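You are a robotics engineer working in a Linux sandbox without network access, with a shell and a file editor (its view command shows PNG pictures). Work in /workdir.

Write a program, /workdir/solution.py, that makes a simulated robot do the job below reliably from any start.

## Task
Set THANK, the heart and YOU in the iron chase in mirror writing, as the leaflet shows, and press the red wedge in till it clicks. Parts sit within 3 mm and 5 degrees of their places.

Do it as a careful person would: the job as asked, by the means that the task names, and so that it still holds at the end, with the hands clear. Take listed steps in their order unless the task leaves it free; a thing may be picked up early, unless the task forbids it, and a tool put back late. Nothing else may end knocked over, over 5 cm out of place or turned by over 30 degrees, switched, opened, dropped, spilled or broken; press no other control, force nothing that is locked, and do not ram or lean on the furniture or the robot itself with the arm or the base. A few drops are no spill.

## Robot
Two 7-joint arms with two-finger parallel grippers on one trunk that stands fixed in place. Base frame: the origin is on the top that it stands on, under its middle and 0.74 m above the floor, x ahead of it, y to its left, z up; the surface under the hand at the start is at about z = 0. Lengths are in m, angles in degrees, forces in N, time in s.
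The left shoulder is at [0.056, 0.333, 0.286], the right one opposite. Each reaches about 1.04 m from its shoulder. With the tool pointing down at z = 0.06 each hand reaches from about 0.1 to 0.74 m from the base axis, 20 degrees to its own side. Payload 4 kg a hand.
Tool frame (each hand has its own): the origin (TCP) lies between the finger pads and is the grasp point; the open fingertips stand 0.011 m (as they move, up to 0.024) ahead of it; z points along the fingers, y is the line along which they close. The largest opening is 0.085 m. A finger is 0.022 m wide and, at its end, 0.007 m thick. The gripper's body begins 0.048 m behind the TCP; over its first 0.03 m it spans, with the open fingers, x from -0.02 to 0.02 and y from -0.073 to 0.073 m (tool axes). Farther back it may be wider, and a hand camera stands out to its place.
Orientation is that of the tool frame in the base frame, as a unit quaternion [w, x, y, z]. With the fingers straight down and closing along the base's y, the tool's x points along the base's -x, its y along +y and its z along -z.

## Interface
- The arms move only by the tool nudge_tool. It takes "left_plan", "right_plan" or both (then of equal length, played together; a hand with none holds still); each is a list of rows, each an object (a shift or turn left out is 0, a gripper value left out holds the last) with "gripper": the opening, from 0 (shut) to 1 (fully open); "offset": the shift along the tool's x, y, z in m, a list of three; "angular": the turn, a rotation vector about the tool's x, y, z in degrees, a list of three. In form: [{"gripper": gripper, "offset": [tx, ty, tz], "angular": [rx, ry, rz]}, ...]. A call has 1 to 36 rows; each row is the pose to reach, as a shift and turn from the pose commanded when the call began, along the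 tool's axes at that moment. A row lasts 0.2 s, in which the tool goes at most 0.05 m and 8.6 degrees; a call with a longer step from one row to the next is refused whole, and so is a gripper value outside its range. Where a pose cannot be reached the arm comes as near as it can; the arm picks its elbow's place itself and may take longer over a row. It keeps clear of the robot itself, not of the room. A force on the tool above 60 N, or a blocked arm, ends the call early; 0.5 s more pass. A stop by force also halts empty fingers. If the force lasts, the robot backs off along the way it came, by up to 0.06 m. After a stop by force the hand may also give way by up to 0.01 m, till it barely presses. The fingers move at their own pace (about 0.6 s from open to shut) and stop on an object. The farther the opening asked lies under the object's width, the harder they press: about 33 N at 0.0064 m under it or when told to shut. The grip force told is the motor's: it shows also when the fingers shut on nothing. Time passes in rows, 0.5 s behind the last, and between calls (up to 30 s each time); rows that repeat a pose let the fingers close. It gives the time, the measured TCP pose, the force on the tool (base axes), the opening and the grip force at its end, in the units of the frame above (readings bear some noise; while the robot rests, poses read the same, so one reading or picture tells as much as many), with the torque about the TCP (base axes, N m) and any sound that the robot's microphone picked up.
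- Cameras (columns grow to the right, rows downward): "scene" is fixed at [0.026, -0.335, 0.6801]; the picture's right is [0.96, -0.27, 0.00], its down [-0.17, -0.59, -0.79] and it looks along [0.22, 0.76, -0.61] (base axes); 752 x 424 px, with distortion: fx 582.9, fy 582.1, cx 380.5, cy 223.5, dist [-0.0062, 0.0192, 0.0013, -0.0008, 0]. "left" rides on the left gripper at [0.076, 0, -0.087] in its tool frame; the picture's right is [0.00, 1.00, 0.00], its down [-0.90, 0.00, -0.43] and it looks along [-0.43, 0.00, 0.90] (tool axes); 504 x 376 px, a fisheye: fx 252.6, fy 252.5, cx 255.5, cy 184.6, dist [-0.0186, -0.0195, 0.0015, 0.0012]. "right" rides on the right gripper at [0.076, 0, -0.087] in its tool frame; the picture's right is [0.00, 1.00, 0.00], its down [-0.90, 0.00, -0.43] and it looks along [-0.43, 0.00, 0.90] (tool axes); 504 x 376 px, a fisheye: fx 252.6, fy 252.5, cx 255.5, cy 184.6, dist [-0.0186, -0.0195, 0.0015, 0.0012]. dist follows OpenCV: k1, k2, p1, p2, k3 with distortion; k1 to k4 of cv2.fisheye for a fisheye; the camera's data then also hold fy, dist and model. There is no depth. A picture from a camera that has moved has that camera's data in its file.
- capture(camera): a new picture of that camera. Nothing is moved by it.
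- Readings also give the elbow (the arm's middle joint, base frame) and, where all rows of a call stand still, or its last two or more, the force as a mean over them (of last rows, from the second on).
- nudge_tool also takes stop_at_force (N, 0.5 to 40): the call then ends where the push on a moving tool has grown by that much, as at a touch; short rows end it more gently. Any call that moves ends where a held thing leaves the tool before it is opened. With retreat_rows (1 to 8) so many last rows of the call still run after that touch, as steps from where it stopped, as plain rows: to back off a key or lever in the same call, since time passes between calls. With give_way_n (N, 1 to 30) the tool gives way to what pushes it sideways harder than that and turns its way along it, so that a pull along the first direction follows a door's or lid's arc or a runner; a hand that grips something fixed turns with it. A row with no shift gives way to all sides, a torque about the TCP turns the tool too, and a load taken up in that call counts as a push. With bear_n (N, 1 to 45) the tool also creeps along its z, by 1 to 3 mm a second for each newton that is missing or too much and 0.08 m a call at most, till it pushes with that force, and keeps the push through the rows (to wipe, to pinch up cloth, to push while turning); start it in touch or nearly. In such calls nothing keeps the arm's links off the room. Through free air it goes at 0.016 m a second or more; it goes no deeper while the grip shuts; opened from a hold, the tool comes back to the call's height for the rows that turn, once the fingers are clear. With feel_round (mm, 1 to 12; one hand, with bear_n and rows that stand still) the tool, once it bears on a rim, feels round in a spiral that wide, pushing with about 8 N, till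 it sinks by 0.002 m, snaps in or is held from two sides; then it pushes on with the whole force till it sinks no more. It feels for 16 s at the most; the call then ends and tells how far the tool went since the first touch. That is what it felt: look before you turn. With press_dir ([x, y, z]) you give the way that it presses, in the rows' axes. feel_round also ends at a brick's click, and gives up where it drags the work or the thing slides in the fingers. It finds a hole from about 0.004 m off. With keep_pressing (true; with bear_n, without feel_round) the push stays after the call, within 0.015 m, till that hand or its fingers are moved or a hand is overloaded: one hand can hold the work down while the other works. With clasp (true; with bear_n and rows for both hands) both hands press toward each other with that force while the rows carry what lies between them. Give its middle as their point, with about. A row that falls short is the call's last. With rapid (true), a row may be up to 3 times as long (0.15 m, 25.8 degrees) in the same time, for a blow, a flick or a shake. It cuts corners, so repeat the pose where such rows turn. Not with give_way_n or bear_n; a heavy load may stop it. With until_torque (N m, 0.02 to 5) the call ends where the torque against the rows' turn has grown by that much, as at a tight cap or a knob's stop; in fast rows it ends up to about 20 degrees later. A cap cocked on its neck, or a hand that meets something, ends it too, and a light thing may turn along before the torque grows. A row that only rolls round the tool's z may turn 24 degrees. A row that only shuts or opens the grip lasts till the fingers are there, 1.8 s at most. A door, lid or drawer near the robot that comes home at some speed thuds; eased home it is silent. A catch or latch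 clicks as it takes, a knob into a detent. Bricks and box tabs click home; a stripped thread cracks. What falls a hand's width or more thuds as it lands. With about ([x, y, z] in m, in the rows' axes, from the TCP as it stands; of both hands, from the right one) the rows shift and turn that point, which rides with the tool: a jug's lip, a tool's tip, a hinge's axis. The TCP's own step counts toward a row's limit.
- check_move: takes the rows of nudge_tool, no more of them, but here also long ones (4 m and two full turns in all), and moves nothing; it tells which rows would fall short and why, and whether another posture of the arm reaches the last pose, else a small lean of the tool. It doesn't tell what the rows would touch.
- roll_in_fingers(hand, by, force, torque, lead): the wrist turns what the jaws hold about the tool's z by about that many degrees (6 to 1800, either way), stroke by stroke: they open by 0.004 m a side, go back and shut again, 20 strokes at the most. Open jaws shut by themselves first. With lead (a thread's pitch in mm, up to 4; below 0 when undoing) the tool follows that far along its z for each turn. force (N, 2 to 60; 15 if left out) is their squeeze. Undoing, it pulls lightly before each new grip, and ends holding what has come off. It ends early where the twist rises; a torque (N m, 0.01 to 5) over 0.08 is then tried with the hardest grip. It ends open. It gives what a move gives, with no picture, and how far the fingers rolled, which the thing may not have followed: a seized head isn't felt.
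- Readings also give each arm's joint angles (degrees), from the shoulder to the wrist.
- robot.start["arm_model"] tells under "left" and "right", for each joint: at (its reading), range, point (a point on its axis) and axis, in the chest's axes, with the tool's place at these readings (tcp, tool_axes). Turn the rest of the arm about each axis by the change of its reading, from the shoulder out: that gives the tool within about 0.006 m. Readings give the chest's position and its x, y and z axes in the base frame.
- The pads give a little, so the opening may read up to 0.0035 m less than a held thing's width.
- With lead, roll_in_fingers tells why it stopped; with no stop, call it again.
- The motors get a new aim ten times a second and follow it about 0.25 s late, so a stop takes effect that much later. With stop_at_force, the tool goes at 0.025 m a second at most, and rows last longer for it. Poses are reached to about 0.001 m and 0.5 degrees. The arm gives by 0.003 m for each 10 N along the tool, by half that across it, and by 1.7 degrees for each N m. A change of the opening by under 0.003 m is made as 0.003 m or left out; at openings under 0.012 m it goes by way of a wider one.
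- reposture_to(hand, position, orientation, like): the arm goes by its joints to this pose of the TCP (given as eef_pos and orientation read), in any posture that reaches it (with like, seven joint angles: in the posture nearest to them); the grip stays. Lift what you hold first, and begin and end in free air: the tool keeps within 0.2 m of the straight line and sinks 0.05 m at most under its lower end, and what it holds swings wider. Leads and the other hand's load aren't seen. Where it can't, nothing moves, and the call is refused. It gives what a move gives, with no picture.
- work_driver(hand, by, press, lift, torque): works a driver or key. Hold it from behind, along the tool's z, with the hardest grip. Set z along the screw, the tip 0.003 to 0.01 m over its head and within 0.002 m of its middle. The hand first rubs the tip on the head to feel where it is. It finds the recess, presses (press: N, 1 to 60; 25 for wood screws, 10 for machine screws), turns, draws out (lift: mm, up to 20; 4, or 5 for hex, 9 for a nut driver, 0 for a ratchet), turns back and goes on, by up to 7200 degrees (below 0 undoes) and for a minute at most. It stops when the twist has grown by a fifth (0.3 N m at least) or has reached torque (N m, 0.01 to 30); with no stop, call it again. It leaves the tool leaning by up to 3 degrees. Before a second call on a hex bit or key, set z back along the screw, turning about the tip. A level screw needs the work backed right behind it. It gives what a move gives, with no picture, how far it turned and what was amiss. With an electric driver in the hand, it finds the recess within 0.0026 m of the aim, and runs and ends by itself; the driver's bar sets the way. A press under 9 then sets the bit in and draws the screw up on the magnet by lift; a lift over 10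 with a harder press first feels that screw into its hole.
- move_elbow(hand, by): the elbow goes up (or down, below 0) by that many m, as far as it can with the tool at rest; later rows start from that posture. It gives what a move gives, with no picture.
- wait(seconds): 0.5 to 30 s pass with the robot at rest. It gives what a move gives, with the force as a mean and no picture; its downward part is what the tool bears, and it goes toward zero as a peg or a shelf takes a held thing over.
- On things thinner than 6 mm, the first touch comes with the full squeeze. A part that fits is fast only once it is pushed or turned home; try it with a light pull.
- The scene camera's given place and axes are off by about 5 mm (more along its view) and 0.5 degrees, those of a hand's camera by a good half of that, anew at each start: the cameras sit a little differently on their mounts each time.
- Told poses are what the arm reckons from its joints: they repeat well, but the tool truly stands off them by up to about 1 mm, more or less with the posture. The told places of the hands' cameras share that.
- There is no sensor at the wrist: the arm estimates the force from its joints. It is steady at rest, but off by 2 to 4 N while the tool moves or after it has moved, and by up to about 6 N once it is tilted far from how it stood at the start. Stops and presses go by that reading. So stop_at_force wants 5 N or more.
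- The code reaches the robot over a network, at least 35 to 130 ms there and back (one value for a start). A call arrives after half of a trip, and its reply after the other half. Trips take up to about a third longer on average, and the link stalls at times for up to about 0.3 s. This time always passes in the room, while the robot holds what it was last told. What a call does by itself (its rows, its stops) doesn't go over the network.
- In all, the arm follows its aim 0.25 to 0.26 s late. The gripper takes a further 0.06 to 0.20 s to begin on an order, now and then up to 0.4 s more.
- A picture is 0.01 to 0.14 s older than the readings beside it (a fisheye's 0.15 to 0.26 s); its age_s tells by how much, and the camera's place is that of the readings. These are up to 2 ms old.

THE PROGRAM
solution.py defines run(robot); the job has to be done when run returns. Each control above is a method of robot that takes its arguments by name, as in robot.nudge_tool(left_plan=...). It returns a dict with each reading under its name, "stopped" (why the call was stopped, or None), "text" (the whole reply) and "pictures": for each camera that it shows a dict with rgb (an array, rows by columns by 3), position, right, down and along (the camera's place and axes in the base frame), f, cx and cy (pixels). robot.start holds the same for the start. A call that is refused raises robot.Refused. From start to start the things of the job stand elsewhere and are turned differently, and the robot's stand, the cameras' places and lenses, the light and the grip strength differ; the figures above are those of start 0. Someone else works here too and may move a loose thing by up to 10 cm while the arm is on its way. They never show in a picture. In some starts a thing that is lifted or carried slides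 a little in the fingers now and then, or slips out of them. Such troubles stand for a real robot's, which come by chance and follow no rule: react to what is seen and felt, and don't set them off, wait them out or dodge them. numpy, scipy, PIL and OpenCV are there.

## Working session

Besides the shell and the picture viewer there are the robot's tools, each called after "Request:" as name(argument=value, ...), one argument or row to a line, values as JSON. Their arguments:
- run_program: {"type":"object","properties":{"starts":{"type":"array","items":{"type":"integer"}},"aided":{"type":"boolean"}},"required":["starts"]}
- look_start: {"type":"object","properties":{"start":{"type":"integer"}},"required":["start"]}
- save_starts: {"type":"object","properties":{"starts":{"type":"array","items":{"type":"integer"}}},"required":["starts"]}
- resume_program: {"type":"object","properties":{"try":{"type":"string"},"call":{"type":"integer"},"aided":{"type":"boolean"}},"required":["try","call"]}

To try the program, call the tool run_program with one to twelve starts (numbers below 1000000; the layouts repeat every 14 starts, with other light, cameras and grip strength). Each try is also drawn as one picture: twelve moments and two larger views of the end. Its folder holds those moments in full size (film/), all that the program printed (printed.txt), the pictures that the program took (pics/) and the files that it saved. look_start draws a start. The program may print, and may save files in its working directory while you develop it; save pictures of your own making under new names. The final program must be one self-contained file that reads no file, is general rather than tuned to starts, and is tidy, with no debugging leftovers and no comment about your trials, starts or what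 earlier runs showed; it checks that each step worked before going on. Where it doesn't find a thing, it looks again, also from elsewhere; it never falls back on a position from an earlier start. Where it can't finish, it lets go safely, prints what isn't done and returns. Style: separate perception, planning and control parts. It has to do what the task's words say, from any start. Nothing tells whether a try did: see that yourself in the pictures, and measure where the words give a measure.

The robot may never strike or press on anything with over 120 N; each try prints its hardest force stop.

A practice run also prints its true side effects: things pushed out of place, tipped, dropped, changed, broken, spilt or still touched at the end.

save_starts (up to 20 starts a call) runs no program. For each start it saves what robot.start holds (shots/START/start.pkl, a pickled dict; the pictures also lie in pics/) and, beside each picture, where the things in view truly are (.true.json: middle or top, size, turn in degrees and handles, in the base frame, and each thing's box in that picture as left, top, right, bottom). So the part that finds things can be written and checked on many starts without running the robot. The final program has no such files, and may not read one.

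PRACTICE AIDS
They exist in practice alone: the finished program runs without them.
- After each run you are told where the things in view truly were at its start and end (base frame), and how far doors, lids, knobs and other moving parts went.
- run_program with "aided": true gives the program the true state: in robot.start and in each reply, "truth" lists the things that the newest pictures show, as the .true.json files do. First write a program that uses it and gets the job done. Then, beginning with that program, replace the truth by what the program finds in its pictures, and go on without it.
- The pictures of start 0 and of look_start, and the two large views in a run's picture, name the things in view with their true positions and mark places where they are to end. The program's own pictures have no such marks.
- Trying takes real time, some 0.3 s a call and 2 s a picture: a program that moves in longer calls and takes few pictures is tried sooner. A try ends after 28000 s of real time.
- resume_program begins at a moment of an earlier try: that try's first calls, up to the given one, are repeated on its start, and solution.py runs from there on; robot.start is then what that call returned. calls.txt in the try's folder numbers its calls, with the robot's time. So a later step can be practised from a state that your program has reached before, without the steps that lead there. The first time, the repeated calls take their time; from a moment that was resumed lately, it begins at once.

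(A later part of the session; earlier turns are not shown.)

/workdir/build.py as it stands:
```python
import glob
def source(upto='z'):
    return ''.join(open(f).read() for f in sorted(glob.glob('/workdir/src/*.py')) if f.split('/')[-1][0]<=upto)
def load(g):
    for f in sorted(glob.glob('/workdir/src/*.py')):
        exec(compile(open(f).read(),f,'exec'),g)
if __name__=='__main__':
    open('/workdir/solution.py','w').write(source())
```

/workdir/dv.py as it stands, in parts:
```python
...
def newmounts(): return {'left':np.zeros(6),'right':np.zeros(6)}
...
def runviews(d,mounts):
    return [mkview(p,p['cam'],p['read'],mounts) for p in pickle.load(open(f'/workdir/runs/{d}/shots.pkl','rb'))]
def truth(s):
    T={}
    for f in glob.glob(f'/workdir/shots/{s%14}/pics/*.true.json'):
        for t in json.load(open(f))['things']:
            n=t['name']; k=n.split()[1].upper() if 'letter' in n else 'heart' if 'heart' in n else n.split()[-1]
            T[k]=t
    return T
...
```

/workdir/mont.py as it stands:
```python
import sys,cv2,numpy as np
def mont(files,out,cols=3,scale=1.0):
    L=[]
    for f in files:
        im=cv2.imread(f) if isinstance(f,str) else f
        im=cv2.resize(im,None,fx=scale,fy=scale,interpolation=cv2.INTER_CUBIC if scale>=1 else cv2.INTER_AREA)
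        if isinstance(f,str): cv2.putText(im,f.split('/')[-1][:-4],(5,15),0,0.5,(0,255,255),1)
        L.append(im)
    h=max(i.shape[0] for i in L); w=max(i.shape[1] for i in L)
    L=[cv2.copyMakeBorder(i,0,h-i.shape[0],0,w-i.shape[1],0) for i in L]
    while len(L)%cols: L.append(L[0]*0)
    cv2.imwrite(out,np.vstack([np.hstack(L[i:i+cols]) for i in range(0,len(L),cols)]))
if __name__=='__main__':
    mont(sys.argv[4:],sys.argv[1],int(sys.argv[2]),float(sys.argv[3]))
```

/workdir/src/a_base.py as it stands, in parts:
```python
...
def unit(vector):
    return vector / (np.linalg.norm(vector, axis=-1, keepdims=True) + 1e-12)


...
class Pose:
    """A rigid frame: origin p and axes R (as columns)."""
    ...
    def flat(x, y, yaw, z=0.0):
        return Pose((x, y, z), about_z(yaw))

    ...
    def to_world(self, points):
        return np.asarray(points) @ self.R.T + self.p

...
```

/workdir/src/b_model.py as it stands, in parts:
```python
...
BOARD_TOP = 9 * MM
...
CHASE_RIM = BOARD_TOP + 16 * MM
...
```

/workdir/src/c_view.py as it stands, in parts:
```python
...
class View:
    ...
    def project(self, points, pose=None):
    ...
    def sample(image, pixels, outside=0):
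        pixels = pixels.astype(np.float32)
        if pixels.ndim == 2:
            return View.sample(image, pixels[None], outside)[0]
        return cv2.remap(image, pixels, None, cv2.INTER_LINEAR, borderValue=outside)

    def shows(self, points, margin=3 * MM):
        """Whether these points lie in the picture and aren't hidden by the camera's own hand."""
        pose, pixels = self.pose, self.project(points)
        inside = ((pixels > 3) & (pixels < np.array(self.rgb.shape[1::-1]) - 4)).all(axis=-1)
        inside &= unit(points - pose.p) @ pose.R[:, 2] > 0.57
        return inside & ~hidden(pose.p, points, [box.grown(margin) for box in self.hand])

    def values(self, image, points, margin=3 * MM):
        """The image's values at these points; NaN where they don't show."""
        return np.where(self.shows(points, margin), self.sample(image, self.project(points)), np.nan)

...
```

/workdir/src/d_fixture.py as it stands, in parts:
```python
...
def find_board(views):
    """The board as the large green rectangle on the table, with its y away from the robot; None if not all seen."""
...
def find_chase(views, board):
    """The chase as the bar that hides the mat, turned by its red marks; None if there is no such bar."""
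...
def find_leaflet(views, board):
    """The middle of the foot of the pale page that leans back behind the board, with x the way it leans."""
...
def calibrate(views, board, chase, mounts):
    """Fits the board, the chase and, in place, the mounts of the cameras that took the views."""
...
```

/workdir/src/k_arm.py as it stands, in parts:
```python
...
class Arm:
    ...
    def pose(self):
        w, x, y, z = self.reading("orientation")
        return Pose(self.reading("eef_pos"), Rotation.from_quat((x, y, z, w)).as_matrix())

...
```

Request:
run_program(
  starts=[20,22,23,24,25,26,27],
)

```text
start 20: the program ran to its end; ended at 50 s after 44 calls; force stops 0; side effects: none; picture: runs/011_start20/film.png
truly, at the start (base frame, m): letter t block middle [0.18, -0.043, 0.012], turned 58.0 degrees; letter h block middle [0.21, 0.142, 0.021], turned -98.0 degrees; letter a block middle [0.2, 0.249, 0.021], turned -159.0 degrees; letter n block middle [0.163, 0.448, 0.021], turned 167.0 degrees; letter k block middle [0.135, 0.382, 0.011], turned 38.0 degrees; heart block middle [0.349, 0.416, 0.021], turned -65.0 degrees; letter y block middle [0.242, 0.458, 0.021], turned 41.0 degrees; letter o block middle [0.328, 0.6, 0.021], turned -102.0 degrees; letter u block middle [0.163, 0.156, 0.021], turned 138.0 degrees; locking wedge middle [0.388, 0.0, 0.019], turned -139.0 degrees; letter s block middle [0.326, 0.115, 0.021], turned -87.0 degrees; letter e block middle [0.261, 0.555, 0.021], turned -2.0 degrees; wood type leaflet middle [0.5, 0.3, 0.133], turned -90.0 degrees; yellow rainbow t-shirt middle [0.294, -0.249, 0.033], its own corners (two of the hem, then the upper outer ends) [[0.228, -0.252, 0.002], [0.284, -0.254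, 0.001], [0.322, -0.347, 0.001], [0.236, -0.171, 0.006]], the middle of its top edge [0.377, -0.255, 0.002], 20% lying open; iron chase middle [0.256, 0.3, 0.017], turned -90.0 degrees; wood type project board middle [0.276, 0.3, 0.005], turned -90.0 degrees
truly, at the end (base frame, m): letter t block middle [0.18, -0.043, 0.012], turned 58.0 degrees; letter h block middle [0.21, 0.142, 0.021], turned -98.0 degrees; letter a block middle [0.2, 0.249, 0.021], turned -159.0 degrees; letter n block middle [0.163, 0.448, 0.021], turned 167.0 degrees; letter k block middle [0.135, 0.382, 0.011], turned 38.0 degrees; heart block middle [0.349, 0.416, 0.021], turned -65.0 degrees; letter y block middle [0.242, 0.458, 0.021], turned 41.0 degrees; letter o block middle [0.328, 0.6, 0.021], turned -102.0 degrees; letter u block middle [0.163, 0.156, 0.021], turned 138.0 degrees; locking wedge middle [0.388, 0.0, 0.019], turned -139.0 degrees; letter e block middle [0.261, 0.555, 0.021], turned -2.0 degrees; yellow rainbow t-shirt middle [0.294, -0.249, 0.033], its own corners (two of the hem, then the upper outer ends) [[0.228, -0.252, 0.002], [0.284, -0.254, 0.001], [0.322, -0.347, 0.001], [0.236, -0.171, 0.006]], the middle of its top edge [0.377, -0.255, 0.002], 20% lying open; iron chase middle [0.256, 0.3, 0.017], turned -90.0 degrees; wood type project board middle [0.276, 0.3, 0.005], turned -90.0 degrees; wood type leaflet middle [0.5, 0.3, 0.133], turned -90.0 degrees
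fails [1] srlrrrrrlllllll

start 22: the program ran to its end; ended at 70 s after 46 calls; force stops 0; side effects: none; picture: runs/011_start22/film.png
truly, at the start (base frame, m): letter t block middle [0.239, -0.103, 0.021], turned -97.0 degrees; letter h block middle [0.13, 0.123, 0.011], turned 176.0 degrees; letter a block middle [0.14, 0.008, 0.016], turned 43.0 degrees; letter n block middle [0.374, 0.467, 0.021], turned -57.0 degrees; letter k block middle [0.183, 0.361, 0.021], turned 5.0 degrees; heart block middle [0.33, 0.299, 0.021], turned -50.0 degrees; letter y block middle [0.324, 0.425, 0.021], turned 33.0 degrees; letter o block middle [0.245, 0.398, 0.021], turned -75.0 degrees; letter u block middle [0.289, -0.03, 0.021], turned -119.0 degrees; locking wedge middle [0.173, 0.295, 0.019], turned 128.0 degrees; wood type leaflet middle [0.5, 0.2, 0.133], turned -90.0 degrees; letter s block middle [0.326, 0.015, 0.021], turned -87.0 degrees; iron chase middle [0.256, 0.2, 0.017], turned -90.0 degrees; letter e block middle [0.261, 0.455, 0.021], turned -2.0 degrees; wood type project board middle [0.276, 0.2, 0.005], turned -90.0 degrees; pebble middle [0.722, 0.681, 0.199], turned -150.0 degrees
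truly, at the end (base frame, m): letter t block middle [0.239, -0.103, 0.021], turned -97.0 degrees; letter h block middle [0.13, 0.123, 0.011], turned 176.0 degrees; letter a block middle [0.14, 0.008, 0.016], turned 43.0 degrees; letter n block middle [0.374, 0.467, 0.021], turned -57.0 degrees; letter k block middle [0.183, 0.361, 0.021], turned 5.0 degrees; heart block middle [0.33, 0.299, 0.021], turned -50.0 degrees; letter y block middle [0.324, 0.425, 0.021], turned 33.0 degrees; letter o block middle [0.245, 0.398, 0.021], turned -75.0 degrees; letter u block middle [0.289, -0.03, 0.021], turned -119.0 degrees; locking wedge middle [0.173, 0.295, 0.019], turned 128.0 degrees; letter e block middle [0.261, 0.455, 0.021], turned -2.0 degrees; yellow rainbow t-shirt middle [0.294, -0.349, 0.033], its own corners (two of the hem, then the upper outer ends) [[0.228, -0.352, 0.002], [0.284, -0.354, 0.001], [0.322, -0.447, 0.001], [0.236, -0.271, 0.006]], the middle of its top edge [0.377, -0.355, 0.002], 20% lying open; iron chase middle [0.256, 0.2, 0.017], turned -90.0 degrees; wood type project board middle [0.276, 0.2, 0.005], turned -90.0 degrees; letter s block middle [0.326, 0.015, 0.021], turned -87.0 degrees; wood type leaflet middle [0.5, 0.2, 0.133], turned -90.0 degrees
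no view S6
fails [8] srlrrrrrrrrrrrrrl

start 23: the program ran to its end; ended at 52 s after 40 calls; force stops 0; side effects: none; picture: runs/011_start23/film.png
truly, at the start (base frame, m): letter t block middle [0.127, 0.008, 0.012], turned 170.0 degrees; letter h block middle [0.13, 0.348, 0.011], turned -11.0 degrees; letter a block middle [0.324, 0.074, 0.021], turned -103.0 degrees; letter n block middle [0.2, 0.337, 0.021], turned -177.0 degrees; letter k block middle [0.2, 0.148, 0.021], turned -12.0 degrees; heart block middle [0.351, 0.167, 0.021], turned -71.0 degrees; letter y block middle [0.28, 0.454, 0.021], turned -144.0 degrees; letter o block middle [0.185, 0.428, 0.021], turned 99.0 degrees; letter u block middle [0.296, 0.016, 0.021], turned -72.0 degrees; locking wedge middle [0.392, 0.012, 0.019], turned -128.0 degrees; wood type leaflet middle [0.5, 0.3, 0.133], turned -90.0 degrees; letter s block middle [0.326, 0.115, 0.021], turned -87.0 degrees; letter e block middle [0.261, 0.555, 0.021], turned -2.0 degrees; iron chase middle [0.256, 0.3, 0.017], turned -90.0 degrees; wood type project board middle [0.276, 0.3, 0.005], turned -90.0 degrees; crystal middle [0.757, 0.442, 0.167], turned -157.0 degrees
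truly, at the end (base frame, m): letter t block middle [0.127, 0.008, 0.012], turned 170.0 degrees; letter h block middle [0.13, 0.348, 0.011], turned -11.0 degrees; letter a block middle [0.324, 0.074, 0.021], turned -103.0 degrees; letter n block middle [0.2, 0.337, 0.021], turned -177.0 degrees; letter k block middle [0.2, 0.148, 0.021], turned -12.0 degrees; heart block middle [0.351, 0.167, 0.021], turned -71.0 degrees; letter y block middle [0.28, 0.454, 0.021], turned -144.0 degrees; letter o block middle [0.185, 0.428, 0.021], turned 99.0 degrees; letter u block middle [0.296, 0.016, 0.021], turned -72.0 degrees; locking wedge middle [0.392, 0.012, 0.019], turned -128.0 degrees; letter e block middle [0.261, 0.555, 0.021], turned -2.0 degrees; yellow rainbow t-shirt middle [0.294, -0.249, 0.033], its own corners (two of the hem, then the upper outer ends) [[0.228, -0.252, 0.002], [0.284, -0.254, 0.001], [0.322, -0.347, 0.001], [0.237, -0.171, 0.006]], the middle of its top edge [0.377, -0.255, 0.002], 20% lying open; iron chase middle [0.256, 0.3, 0.017], turned -90.0 degrees; wood type project board middle [0.276, 0.3, 0.005], turned -90.0 degrees; wood type leaflet middle [0.5, 0.3, 0.133], turned -90.0 degrees
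fails [0] srlrrrrrlllllll

start 24: the program ran to its end; ended at 85 s after 55 calls; force stops 0; side effects: none; picture: runs/011_start24/film.png
truly, at the start (base frame, m): letter t block middle [0.202, 0.071, 0.021], turned 148.0 degrees; letter h block middle [0.302, 0.071, 0.021], turned -5.0 degrees; letter a block middle [0.201, 0.146, 0.021], turned -155.0 degrees; letter n block middle [0.169, 0.35, 0.021], turned 18.0 degrees; letter k block middle [0.161, 0.294, 0.021], turned -99.0 degrees; heart block middle [0.355, 0.475, 0.021], turned 142.0 degrees; letter y block middle [0.39, 0.619, 0.018], turned -150.0 degrees; letter o block middle [0.236, 0.483, 0.021], turned -161.0 degrees; letter u block middle [0.295, -0.035, 0.01], turned -56.0 degrees; locking wedge middle [0.332, 0.004, 0.019], turned 164.0 degrees; letter e block middle [0.261, 0.555, 0.021], turned -2.0 degrees; letter s block middle [0.326, 0.115, 0.021], turned -87.0 degrees; crystal middle [0.754, 0.631, 0.18], turned -126.0 degrees; pebble middle [0.722, 0.781, 0.199], turned -150.0 degrees; crystal middle [0.756, 0.556, 0.17], turned -65.0 degrees; pebble middle [0.722, 0.78, 0.182], turned 140.0 degrees
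truly, at the end (base frame, m): letter t block middle [0.202, 0.071, 0.021], turned 148.0 degrees; letter h block middle [0.302, 0.071, 0.021], turned -5.0 degrees; letter a block middle [0.201, 0.146, 0.021], turned -155.0 degrees; letter n block middle [0.169, 0.35, 0.021], turned 18.0 degrees; letter k block middle [0.161, 0.294, 0.021], turned -99.0 degrees; heart block middle [0.355, 0.475, 0.021], turned 142.0 degrees; letter y block middle [0.39, 0.619, 0.018], turned -150.0 degrees; letter o block middle [0.236, 0.483, 0.021], turned -161.0 degrees; letter u block middle [0.295, -0.035, 0.01], turned -56.0 degrees; locking wedge middle [0.332, 0.004, 0.019], turned 164.0 degrees; letter e block middle [0.261, 0.555, 0.021], turned -2.0 degrees; yellow rainbow t-shirt middle [0.294, -0.249, 0.033], its own corners (two of the hem, then the upper outer ends) [[0.228, -0.252, 0.002], [0.284, -0.254, 0.001], [0.322, -0.347, 0.001], [0.236, -0.171, 0.006]], the middle of its top edge [0.377, -0.255, 0.002], 20% lying open; wood type leaflet middle [0.5, 0.3, 0.133], turned -90.0 degrees; wood type project board middle [0.276, 0.3, 0.005], turned -90.0 degrees; iron chase middle [0.256, 0.3, 0.017], turned -90.0 degrees; crystal middle [0.754, 0.631, 0.18], turned -126.0 degrees
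fails [1] srlrrrrrllllllllll

start 25: the program ran to its end; ended at 77 s after 57 calls; force stops 0; side effects: none; picture: runs/011_start25/film.png
truly, at the start (base frame, m): letter t block middle [0.255, 0.005, 0.021], turned -36.0 degrees; letter h block middle [0.395, 0.009, 0.021], turned 137.0 degrees; letter a block middle [0.144, 0.184, 0.016], turned -92.0 degrees; letter n block middle [0.347, 0.623, 0.016], turned -177.0 degrees; letter k block middle [0.294, 0.604, 0.021], turned 108.0 degrees; heart block middle [0.326, 0.485, 0.021], turned -87.0 degrees; letter y block middle [0.181, 0.295, 0.021], turned 146.0 degrees; letter o block middle [0.183, 0.608, 0.021], turned -113.0 degrees; letter u block middle [0.35, -0.006, 0.021], turned -85.0 degrees; locking wedge middle [0.246, 0.116, 0.019], turned -160.0 degrees; letter s block middle [0.326, 0.115, 0.021], turned -87.0 degrees; letter e block middle [0.261, 0.555, 0.021], turned -2.0 degrees; wood type leaflet middle [0.5, 0.3, 0.133], turned -90.0 degrees; yellow rainbow t-shirt middle [0.294, -0.249, 0.033], its own corners (two of the hem, then the upper outer ends) [[0.228, -0.252, 0.002], [0.284, -0.254, 0.001], [0.322, -0.347, 0.001], [0.237, -0.171, 0.006]], the middle of its top edge [0.377, -0.255, 0.002], 20% lying open; iron chase middle [0.256, 0.3, 0.017], turned -90.0 degrees; wood type project board middle [0.276, 0.3, 0.005], turned -90.0 degrees
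truly, at the end (base frame, m): letter t block middle [0.255, 0.005, 0.021], turned -36.0 degrees; letter h block middle [0.395, 0.009, 0.021], turned 137.0 degrees; letter a block middle [0.144, 0.184, 0.016], turned -92.0 degrees; letter n block middle [0.347, 0.623, 0.016], turned -177.0 degrees; letter k block middle [0.294, 0.604, 0.021], turned 108.0 degrees; heart block middle [0.326, 0.485, 0.021], turned -87.0 degrees; letter y block middle [0.181, 0.295, 0.021], turned 146.0 degrees; letter o block middle [0.183, 0.608, 0.021], turned -113.0 degrees; letter u block middle [0.35, -0.006, 0.021], turned -85.0 degrees; locking wedge middle [0.246, 0.116, 0.019], turned -160.0 degrees; letter e block middle [0.261, 0.555, 0.021], turned -2.0 degrees; yellow rainbow t-shirt middle [0.294, -0.249, 0.033], its own corners (two of the hem, then the upper outer ends) [[0.228, -0.252, 0.002], [0.284, -0.254, 0.001], [0.322, -0.347, 0.001], [0.237, -0.171, 0.006]], the middle of its top edge [0.377, -0.255, 0.002], 20% lying open; wood type project board middle [0.276, 0.3, 0.005], turned -90.0 degrees; iron chase middle [0.256, 0.3, 0.017], turned -90.0 degrees; wood type leaflet middle [0.5, 0.3, 0.133], turned -90.0 degrees; pebble middle [0.722, 0.78, 0.166], turned 70.0 degrees
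fails [3] srlrrrrrlllrllllll

start 26: the program ran to its end; ended at 66 s after 44 calls; force stops 0; side effects: none; picture: runs/011_start26/film.png
truly, at the start (base frame, m): letter t block middle [0.218, 0.012, 0.021], turned -25.0 degrees; letter h block middle [0.177, 0.275, 0.021], turned 25.0 degrees; letter a block middle [0.127, 0.083, 0.012], turned -146.0 degrees; letter n block middle [0.196, 0.399, 0.021], turned -134.0 degrees; letter k block middle [0.199, 0.217, 0.021], turned 152.0 degrees; heart block middle [0.37, 0.52, 0.021], turned 30.0 degrees; letter y block middle [0.312, 0.593, 0.021], turned 134.0 degrees; letter o block middle [0.175, 0.344, 0.021], turned 42.0 degrees; letter u block middle [0.214, 0.092, 0.021], turned -71.0 degrees; locking wedge middle [0.224, 0.154, 0.019], turned -114.0 degrees; letter s block middle [0.326, 0.115, 0.021], turned -87.0 degrees; letter e block middle [0.261, 0.555, 0.021], turned -2.0 degrees; wood type leaflet middle [0.5, 0.3, 0.133], turned -90.0 degrees; pebble middle [0.722, 0.781, 0.199], turned -150.0 degrees; crystal middle [0.754, 0.631, 0.18], turned -126.0 degrees; pebble middle [0.722, 0.78, 0.182], turned 140.0 degrees
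truly, at the end (base frame, m): letter t block middle [0.218, 0.012, 0.021], turned -25.0 degrees; letter h block middle [0.177, 0.275, 0.021], turned 25.0 degrees; letter a block middle [0.127, 0.083, 0.012], turned -146.0 degrees; letter n block middle [0.196, 0.399, 0.021], turned -134.0 degrees; letter k block middle [0.199, 0.217, 0.021], turned 152.0 degrees; heart block middle [0.37, 0.52, 0.021], turned 30.0 degrees; letter y block middle [0.312, 0.593, 0.021], turned 134.0 degrees; letter o block middle [0.175, 0.344, 0.021], turned 42.0 degrees; letter u block middle [0.214, 0.092, 0.021], turned -71.0 degrees; locking wedge middle [0.224, 0.154, 0.019], turned -114.0 degrees; letter e block middle [0.261, 0.555, 0.021], turned -2.0 degrees; yellow rainbow t-shirt middle [0.294, -0.249, 0.033], its own corners (two of the hem, then the upper outer ends) [[0.228, -0.252, 0.002], [0.284, -0.254, 0.001], [0.322, -0.347, 0.001], [0.236, -0.171, 0.006]], the middle of its top edge [0.377, -0.255, 0.002], 20% lying open; iron chase middle [0.256, 0.3, 0.017], turned -90.0 degrees; wood type project board middle [0.276, 0.3, 0.005], turned -90.0 degrees; wood type leaflet middle [0.5, 0.3, 0.133], turned -90.0 degrees
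fails [2] srlrrrrrlllrlll

start 27: the program ran to its end; ended at 58 s after 44 calls; force stops 0; side effects: none; picture: runs/011_start27/film.png
truly, at the start (base frame, m): letter t block middle [0.16, 0.035, 0.021], turned 139.0 degrees; letter h block middle [0.228, 0.087, 0.021], turned 27.0 degrees; letter a block middle [0.319, -0.007, 0.021], turned -105.0 degrees; letter n block middle [0.18, 0.623, 0.017], turned -135.0 degrees; letter k block middle [0.174, 0.355, 0.021], turned -33.0 degrees; heart block middle [0.329, 0.436, 0.021], turned 150.0 degrees; letter y block middle [0.323, 0.598, 0.021], turned 159.0 degrees; letter o block middle [0.165, 0.411, 0.021], turned 71.0 degrees; letter u block middle [0.194, 0.266, 0.021], turned -106.0 degrees; locking wedge middle [0.189, 0.172, 0.019], turned 132.0 degrees; letter s block middle [0.326, 0.115, 0.021], turned -87.0 degrees; letter e block middle [0.261, 0.555, 0.021], turned -2.0 degrees; wood type leaflet middle [0.5, 0.3, 0.133], turned -90.0 degrees; crystal middle [0.756, 0.556, 0.17], turned -65.0 degrees; crystal middle [0.754, 0.631, 0.18], turned -126.0 degrees; crystal middle [0.757, 0.441, 0.167], turned -157.0 degrees
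truly, at the end (base frame, m): letter t block middle [0.16, 0.035, 0.021], turned 139.0 degrees; letter h block middle [0.228, 0.087, 0.021], turned 27.0 degrees; letter a block middle [0.319, -0.007, 0.021], turned -105.0 degrees; letter n block middle [0.18, 0.623, 0.017], turned -135.0 degrees; letter k block middle [0.174, 0.355, 0.021], turned -33.0 degrees; heart block middle [0.329, 0.436, 0.021], turned 150.0 degrees; letter y block middle [0.323, 0.598, 0.021], turned 159.0 degrees; letter o block middle [0.165, 0.411, 0.021], turned 71.0 degrees; letter u block middle [0.194, 0.266, 0.021], turned -106.0 degrees; locking wedge middle [0.189, 0.172, 0.019], turned 132.0 degrees; letter e block middle [0.261, 0.555, 0.021], turned -2.0 degrees; yellow rainbow t-shirt middle [0.294, -0.249, 0.033], its own corners (two of the hem, then the upper outer ends) [[0.228, -0.252, 0.002], [0.284, -0.254, 0.001], [0.322, -0.347, 0.001], [0.236, -0.171, 0.006]], the middle of its top edge [0.377, -0.255, 0.002], 20% lying open; iron chase middle [0.256, 0.3, 0.017], turned -90.0 degrees; wood type project board middle [0.276, 0.3, 0.005], turned -90.0 degrees; wood type leaflet middle [0.5, 0.3, 0.133], turned -90.0 degrees
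fails [1] srlrrrrrlllllll
```

```bash
cd /workdir && python3 - <<'E'
from dv import *
L=[]
for d,s in (('009_start15',15),('009_start21',21),('011_start23',23),('011_start20',20)):
    m=newmounts(); V=runviews(d,m); T=truth(s)
    for v in V:
        if v.tag[0]=='S' or v.tag=='start': continue
        k=v.tag.rstrip('-0123456789'); c=np.array(T[k]['centre']); px=v.project(c).round().astype(int)
        im=cv2.getRectSubPix(v.rgb[:,:,::-1].copy(),(90,90),tuple(map(float,px))); im=cv2.resize(im,None,fx=2,fy=2,interpolation=cv2.INTER_CUBIC)
        cv2.putText(im,f'{s} {v.tag}',(2,12),0,0.45,(0,255,255),1); L.append(im)
mont(L,'v/m.png',9)
E
```

```text
(no output)
```

View /workdir/v/m.png

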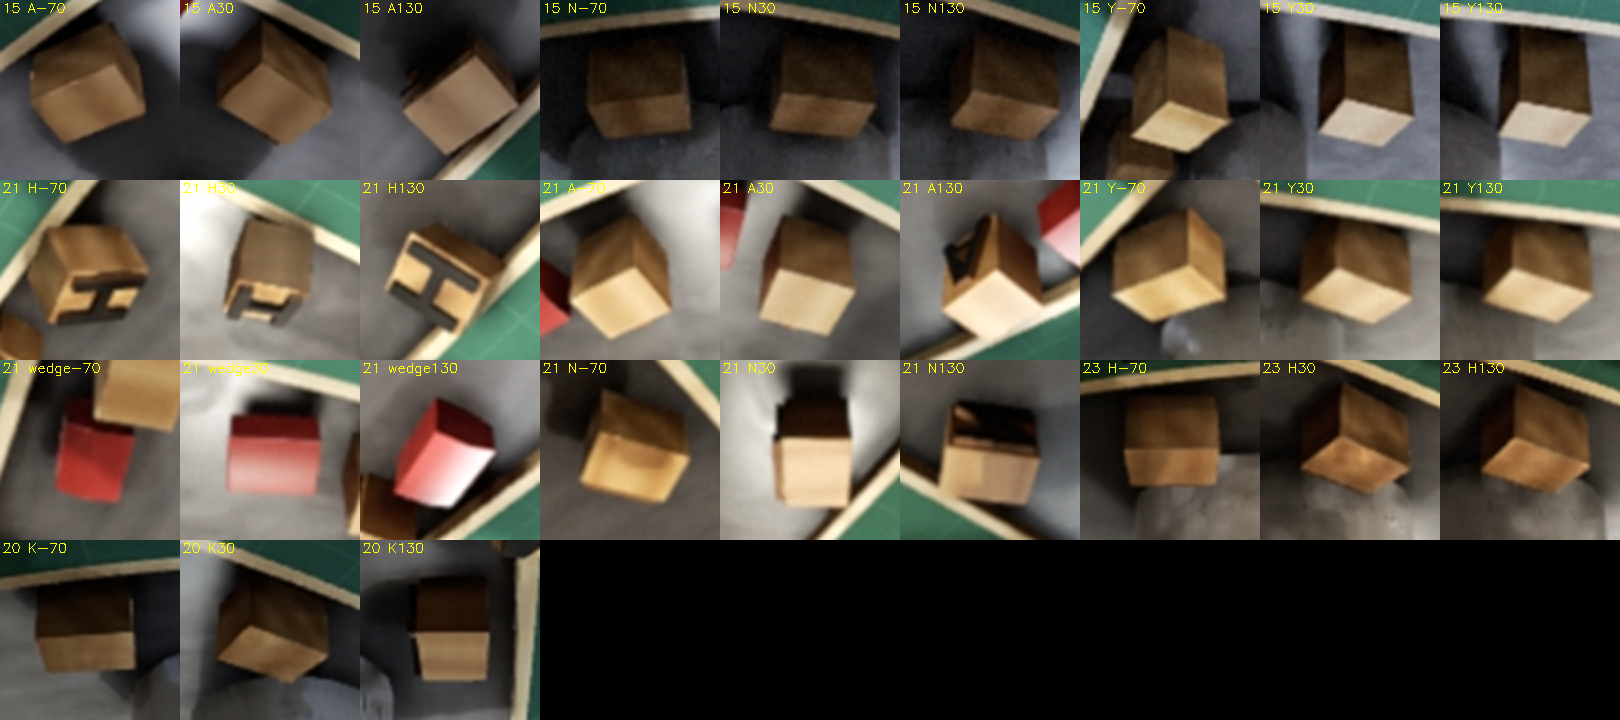

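```bash
cd /workdir && cat > src/b2_type.py <<'E'


def arc(centre, radii, start, end, power=1.0):
    """Points on an ellipse between two angles in degrees; a power below 1 squares it off."""
    angles = np.linspace(start, end, 2 + abs(end - start) // 20) * DEG
    circle = np.stack([np.cos(angles), np.sin(angles)], axis=1)
    return (np.sign(circle) * np.abs(circle) ** power * radii + centre).tolist()


def mirrored(half):
    return half + [(-x, y) for x, y in reversed(half)]


def half_turned(half):
    return half + [(-x, -y) for x, y in half]


# Width of each block and the outline of its raised face in millimetres, as seen from above: in mirror writing.
FACES = {
    "T": (19, mirrored([(8, 11.8), (8, 7.9), (2, 7.9), (2, -11.8)])),
    "H": (22, mirrored([(5.5, 2), (5.5, 11.8), (9.5, 11.8), (9.5, -11.8), (5.5, -11.8), (5.5, -2)])),
    "A": (23, mirrored([(0, 6), (2.7, -1.8), (0, -1.8), (0, -6), (4.3, -6), (6, -11.8), (10, -11.8), (2.8, 11.8),
                        (0, 11.8)])),
    "N": (22, half_turned([(-9.5, -11.8), (-9.5, 11.8), (-5.6, 11.8), (-5.6, -4), (5, 11.8)])),
    "K": (21, [(9, 11.8), (5, 11.8), (5, 2.3), (-4, 11.8), (-8.8, 11.8), (-0.7, 2), (-8.8, -11.8), (-4, -11.8),
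               (2.3, -2), (5, -4), (5, -11.8), (9, -11.8)]),
    "heart": (26, mirrored([(0, 8)] + arc((5.6, 5.5), (6, 6), 140, -35) + [(0, -12)])),
    "Y": (22, mirrored([(0, 4), (5.3, 11.6), (10, 11.6), (2, -0.3), (2, -11.8)])),
    "O": (20, arc((0, 0), (8.8, 11.9), 0, 360, 0.8) + arc((0, 0), (4.6, 7.7), 360, 0, 0.8)),
    "U": (20, mirrored(arc((0, -3), (4.6, 4.6), -90, 0) + [(4.6, 11.8), (8.5, 11.8)]
                       + arc((0, -3), (8.5, 8.6), 0, -90))),
    "S": (18, half_turned(arc((0, 5), (7.2, 6.9), 150, -70) + arc((0, -5), (3.2, 2.9), 110, 330))),
    "E": (17, [(7, 11.8), (-7, 11.8), (-7, 7.8), (3, 7.8), (3, 2), (-5, 2), (-5, -2), (3, -2), (3, -7.8), (-7, -7.8),
               (-7, -11.8), (7, -11.8)]),
}
LINE = ("T", "H", "A", "N", "K", "heart", "Y", "O", "U", "wedge")
SAME_TURNED_ROUND = ("H", "N", "O", "S", "wedge")
RELIEF = 2.5 * MM
CHAMFER = 3.5 * MM


class Shape:
    """A kind of piece about the middle of its bounding box: a convex body and, on type, a raised face."""

    def __init__(self, name):
        self.name = name
        width, outline = FACES.get(name, (18, None))
        self.half = np.array([width, 28, 23 if outline else 20]) * MM / 2
        self.body = CORNERS * self.half
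        if outline:
            self.body[CORNERS[:, 2] > 0, 2] -= RELIEF
            self.face = np.array([[(x * MM, y * MM, self.half[2] - drop) for x, y in outline] for drop in (RELIEF, 0)])
        else:
            foot, inward = self.body[CORNERS[:, 2] < 0], CORNERS[CORNERS[:, 2] < 0] * (-1, 0, 0)
            self.body = np.vstack([self.body[CORNERS[:, 2] > 0], foot + UP * CHAMFER, foot + inward * CHAMFER])
            self.face = np.zeros((2, 0, 3))


SHAPES = {name: Shape(name) for name in (*FACES, "wedge")}
E
mv src/b2_type.py src/b_type.py; mv src/b_model.py src/b_a_model.py
cat >> dv.py <<'E'
RUNS={int(d.split('start')[-1]):d.split('/')[-1] for d in sorted(glob.glob('/workdir/runs/009_*')+glob.glob('/workdir/runs/011_*'))}
def dataset(s):
    import os
    m=newmounts(); V=runviews(RUNS[s],m); f=f'/workdir/v/cal{s}.pkl'
    if not os.path.exists(f):
        S=V[:3]; b=find_board(S); c=find_chase(S,b)
        b,c,ok=calibrate([v for v in V[3:] if v.tag[0]=='S'],b,c,list(m.values()))
        l=find_leaflet(V,b)
        pickle.dump((b.p,b.R,c.p,c.R,l.p,l.R,m),open(f,'wb')); print(s,ok,b.p[:2]*1e3,c.p[:2]*1e3,round(c.yaw/DEG,2),l.p[:2]*1e3,round(l.yaw/DEG,1),[np.r_[x[:3]*1e3,x[3:]/DEG] for x in m.values()])
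    a=pickle.load(open(f,'rb'))
    for k in m: m[k][:]=a[6][k]
    return V,Pose(a[0],a[1]),Pose(a[2],a[3]),Pose(a[4],a[5])
E
cat > t.py <<'E'
from dv import *
D={k:[] for k in ('side','top','glyph','cream','table','mat','wedge','heart','chase')}
for s in sorted(RUNS):
    V,b,c,l=dataset(s); T=truth(s)
    for v in V[3:]:
        def add(k,P):
            P=np.array(P).reshape(-1,3); ok=v.shows(P)&(np.linalg.norm(P-v.pose.p,axis=1)<0.27)
            if ok.any():
                px=v.project(P[ok]); D[k].append(np.c_[v.sample(v.chroma,px),v.sample(v.brightness,px),np.full(ok.sum(),s)])
        for k,t in T.items():
            if k in SHAPES and t['tilt']==0:
                P=Pose.flat(*t['centre'][:2],t['yaw']*DEG,t['centre'][2]); h=SHAPES[k].half
                for ax in (0,1):
                    for sg in (-1,1):
                        q=np.eye(3)[ax]*sg*h[ax]
                        if unit(v.pose.p-P.to_world(q))@P.R[:,ax]*sg>0.35: add('wedge' if k=='wedge' else 'side',P.to_world([q+np.eye(3)[1-ax]*o*MM+UP*z*MM for o in (-4,4) for z in (-4,2)]))
                if k=='wedge': add(k,P.to_world([(x*MM,y*MM,h[2]) for x in (-4,4) for y in (-8,0,8)]))
                if k=='heart': add(k,P.to_world([(x*MM,y*MM,h[2]) for x in (-4,4) for y in (0,4)]))
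                if k=='T': add('top',P.to_world([(x*MM,y*MM,9*MM) for x in (-6,6) for y in (-8,0)])); add('glyph',P.to_world([(0,y*MM,h[2]) for y in (-8,0,9)]))
                if k=='H': add('glyph',P.to_world([(x*MM,y*MM,h[2]) for x in (-7.5,7.5) for y in (-8,0,8)]))
        add('cream',b.to_world([(x,y,BOARD_TOP) for x in np.linspace(-.3,.3,9) for y in (-.117,.117)]))
        add('mat',b.to_world([(x,y,BOARD_TOP) for x in np.linspace(-.29,.29,9) for y in (-.1,.1)]))
        add('table',b.to_world([(x,y,0) for x in (-.36,.36,-.4,.4) for y in (-.15,-.05,.05,.1)]+[(x,-.165,0) for x in (-.25,.2,.25)]))
        add('chase',c.to_world([(x,y,CHASE_RIM) for x in (-.05,0,.05,.1) for y in (-.02,.02)]))
cols=dict(side=(0,140,255),top=(0,220,255),glyph=(255,0,255),cream=(255,255,255),table=(130,130,130),mat=(0,200,0),wedge=(0,0,255),heart=(120,120,255),chase=(255,120,0))
ims=[np.zeros((520,760,3),np.uint8) for _ in range(2)]
for k in D:
    A=np.vstack(D[k]); print(k,len(A),np.percentile(A[:,:3],[2,10,50,90,98],axis=0).T.round(2).tolist())
    for a,bb,y,s in A[np.random.permutation(len(A))[:900]]:
        cv2.circle(ims[0],(int(230+a*300),int(400-bb*350)),1,cols[k],-1)
        if k not in('mat','wedge','heart'): cv2.circle(ims[1],(int(y*3),int(430-(a+bb)*250)),1,cols[k],-1)
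cv2.line(ims[0],(230,0),(230,520),(80,80,80));cv2.line(ims[0],(0,400),(760,400),(80,80,80))
for w in (0,.25,.5,1): cv2.line(ims[1],(0,int(430-w*250)),(760,int(430-w*250)),(80,80,80))
mont(ims,'v/m.png',2)
E
python3 t.py
```

```text
14 True [276.54 300.02] [256.4  300.06] -90.02 [401.34 299.46] 0.0 [array([ 0.98,  0.65, -1.1 , -0.62,  0.28, -0.11]), array([ 3.31,  1.52,  5.18,  0.16, -0.04, -0.09])]
15 True [276.87 201.36] [256.92 201.05] -89.99 [400.9  198.87] -0.2 [array([-2.84, -1.24,  0.02, -0.22, -0.03, -0.15]), array([-1.94, -1.47,  3.67, -0.37,  0.24,  0.14])]
16 True [276.1  300.26] [256.08 299.97] -90.02 [400.3  300.28] 0.0 [array([-1.07,  0.6 ,  0.85, -0.24,  0.08, -0.1 ]), array([-0.77,  1.66,  5.05, -0.25, -0.07, -0.09])]
17 True [275.1  299.21] [242.28 299.24] -91.27 [404.67 293.2 ] -0.8 [array([ 4.49,  0.08,  1.02, -0.2 , -0.27, -0.06]), array([-0.04, -1.7 , -0.55, -0.23,  0.12, -0.08])]
18 True [275.75 299.5 ] [256.01 299.32] -89.96 [402.35 301.97] 0.0 [array([ 2.15,  0.16,  1.27, -0.19, -0.23,  0.12]), array([-1.54, -0.81,  7.65,  0.06,  0.13, -0.13])]
19 True [275.59 299.69] [255.73 299.42] -90.27 [400.39 301.  ] 0.3 [array([ 2.24, -0.81,  2.81, -0.11, -0.2 ,  0.12]), array([ 1.34,  0.57,  3.51,  0.16,  0.21, -0.06])]
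20 True [276.23 299.41] [256.42 299.25] -90.09 [402.83 298.19] -0.5 [array([ 1.64, -0.77,  1.35,  0.07, -0.16, -0.03]), array([-0.13,  0.58, -6.49, -0.  , -0.2 , -0.26])]
21 True [275.71 200.04] [255.9  200.15] -90.0 [400.51 198.26] 0.0 [array([-0.96, -0.85, -2.86, -0.33,  0.02, -0.23]), array([ 1.2 , -2.96, -0.66, -0.29, -0.02, -0.02])]
22 True [275.07 199.68] [255.17 199.58] -90.02 [399.27 198.39] -0.0 [array([-0.03, -0.02, -0.45, -0.12,  0.11, -0.11]), array([ 1.29,  0.16,  1.43,  0.  , -0.01, -0.28])]
23 True [275.8  299.68] [256.08 299.54] -89.98 [400.6  299.63] 0.5 [array([-0.9 ,  2.17, -3.4 , -0.08, -0.03,  0.18]), array([-0.73,  1.58, -5.27, -0.22, -0.05, -0.17])]
24 True [276.04 300.35] [255.96 300.1 ] -89.94 [402.04 299.37] -0.4 [array([ 1.52,  0.71,  2.73,  0.12, -0.05, -0.19]), array([-1.28,  3.05, -5.37,  0.05, -0.1 , -0.  ])]
25 True [275.63 299.99] [255.89 299.47] -89.95 [401.63 300.14] 0.6 [array([-0.51,  0.83, -0.37, -0.02, -0.18, -0.27]), array([ 0.27, -1.91,  2.47, -0.07,  0.04, -0.04])]
26 True [276.99 300.06] [256.87 299.92] -89.94 [401.79 300.21] 0.6 [array([ 1.32,  1.45, -5.01, -0.26, -0.07, -0.24]), array([-0.23, -1.77, -5.76, -0.14, -0.04, -0.25])]
27 True [275.98 299.45] [255.79 299.49] -90.07 [401.97 301.19] 0.5 [array([ 0.12,  0.37,  3.24, -0.25,  0.23,  0.26]), array([ 1.84,  2.2 , -4.2 ,  0.01,  0.22,  0.39])]
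side 1450 [[0.13, 0.19, 0.29, 0.43, 0.58], [0.45, 0.51, 0.67, 0.88, 1.0], [11.99, 19.75, 49.35, 113.55, 143.08]]
top 173 [[-0.07, 0.03, 0.1, 0.19, 0.31], [0.04, 0.15, 0.27, 0.38, 0.44], [77.17, 106.61, 182.51, 212.09, 233.7]]
glyph 268 [[-0.2, -0.06, 0.01, 0.15, 0.21], [-0.04, -0.01, 0.04, 0.23, 0.31], [21.87, 39.21, 82.09, 190.13, 248.45]]
cream 654 [[-0.06, -0.03, 0.03, 0.13, 0.23], [0.06, 0.08, 0.14, 0.29, 0.37], [67.17, 123.38, 207.18, 243.53, 251.95]]
table 396 [[-0.06, -0.04, -0.01, 0.04, 0.11], [-0.04, -0.02, 0.01, 0.05, 0.11], [29.31, 50.63, 98.75, 150.01, 208.16]]
mat 659 [[-0.74, -0.66, -0.55, -0.51, 0.26], [0.12, 0.16, 0.18, 0.27, 0.4], [23.54, 42.82, 103.29, 133.57, 147.39]]
wedge 367 [[-0.13, 0.18, 0.79, 1.31, 1.5], [-0.04, 0.0, 0.11, 0.31, 0.41], [9.98, 20.73, 108.61, 168.09, 200.27]]
heart 134 [[0.21, 0.49, 0.96, 1.22, 1.37], [-0.05, 0.0, 0.06, 0.1, 0.14], [34.67, 41.66, 83.55, 107.91, 161.59]]
chase 465 [[-0.37, -0.1, -0.05, -0.02, 0.02], [-0.1, -0.06, -0.04, 0.01, 0.11], [8.12, 31.28, 78.69, 120.53, 160.8]]
```

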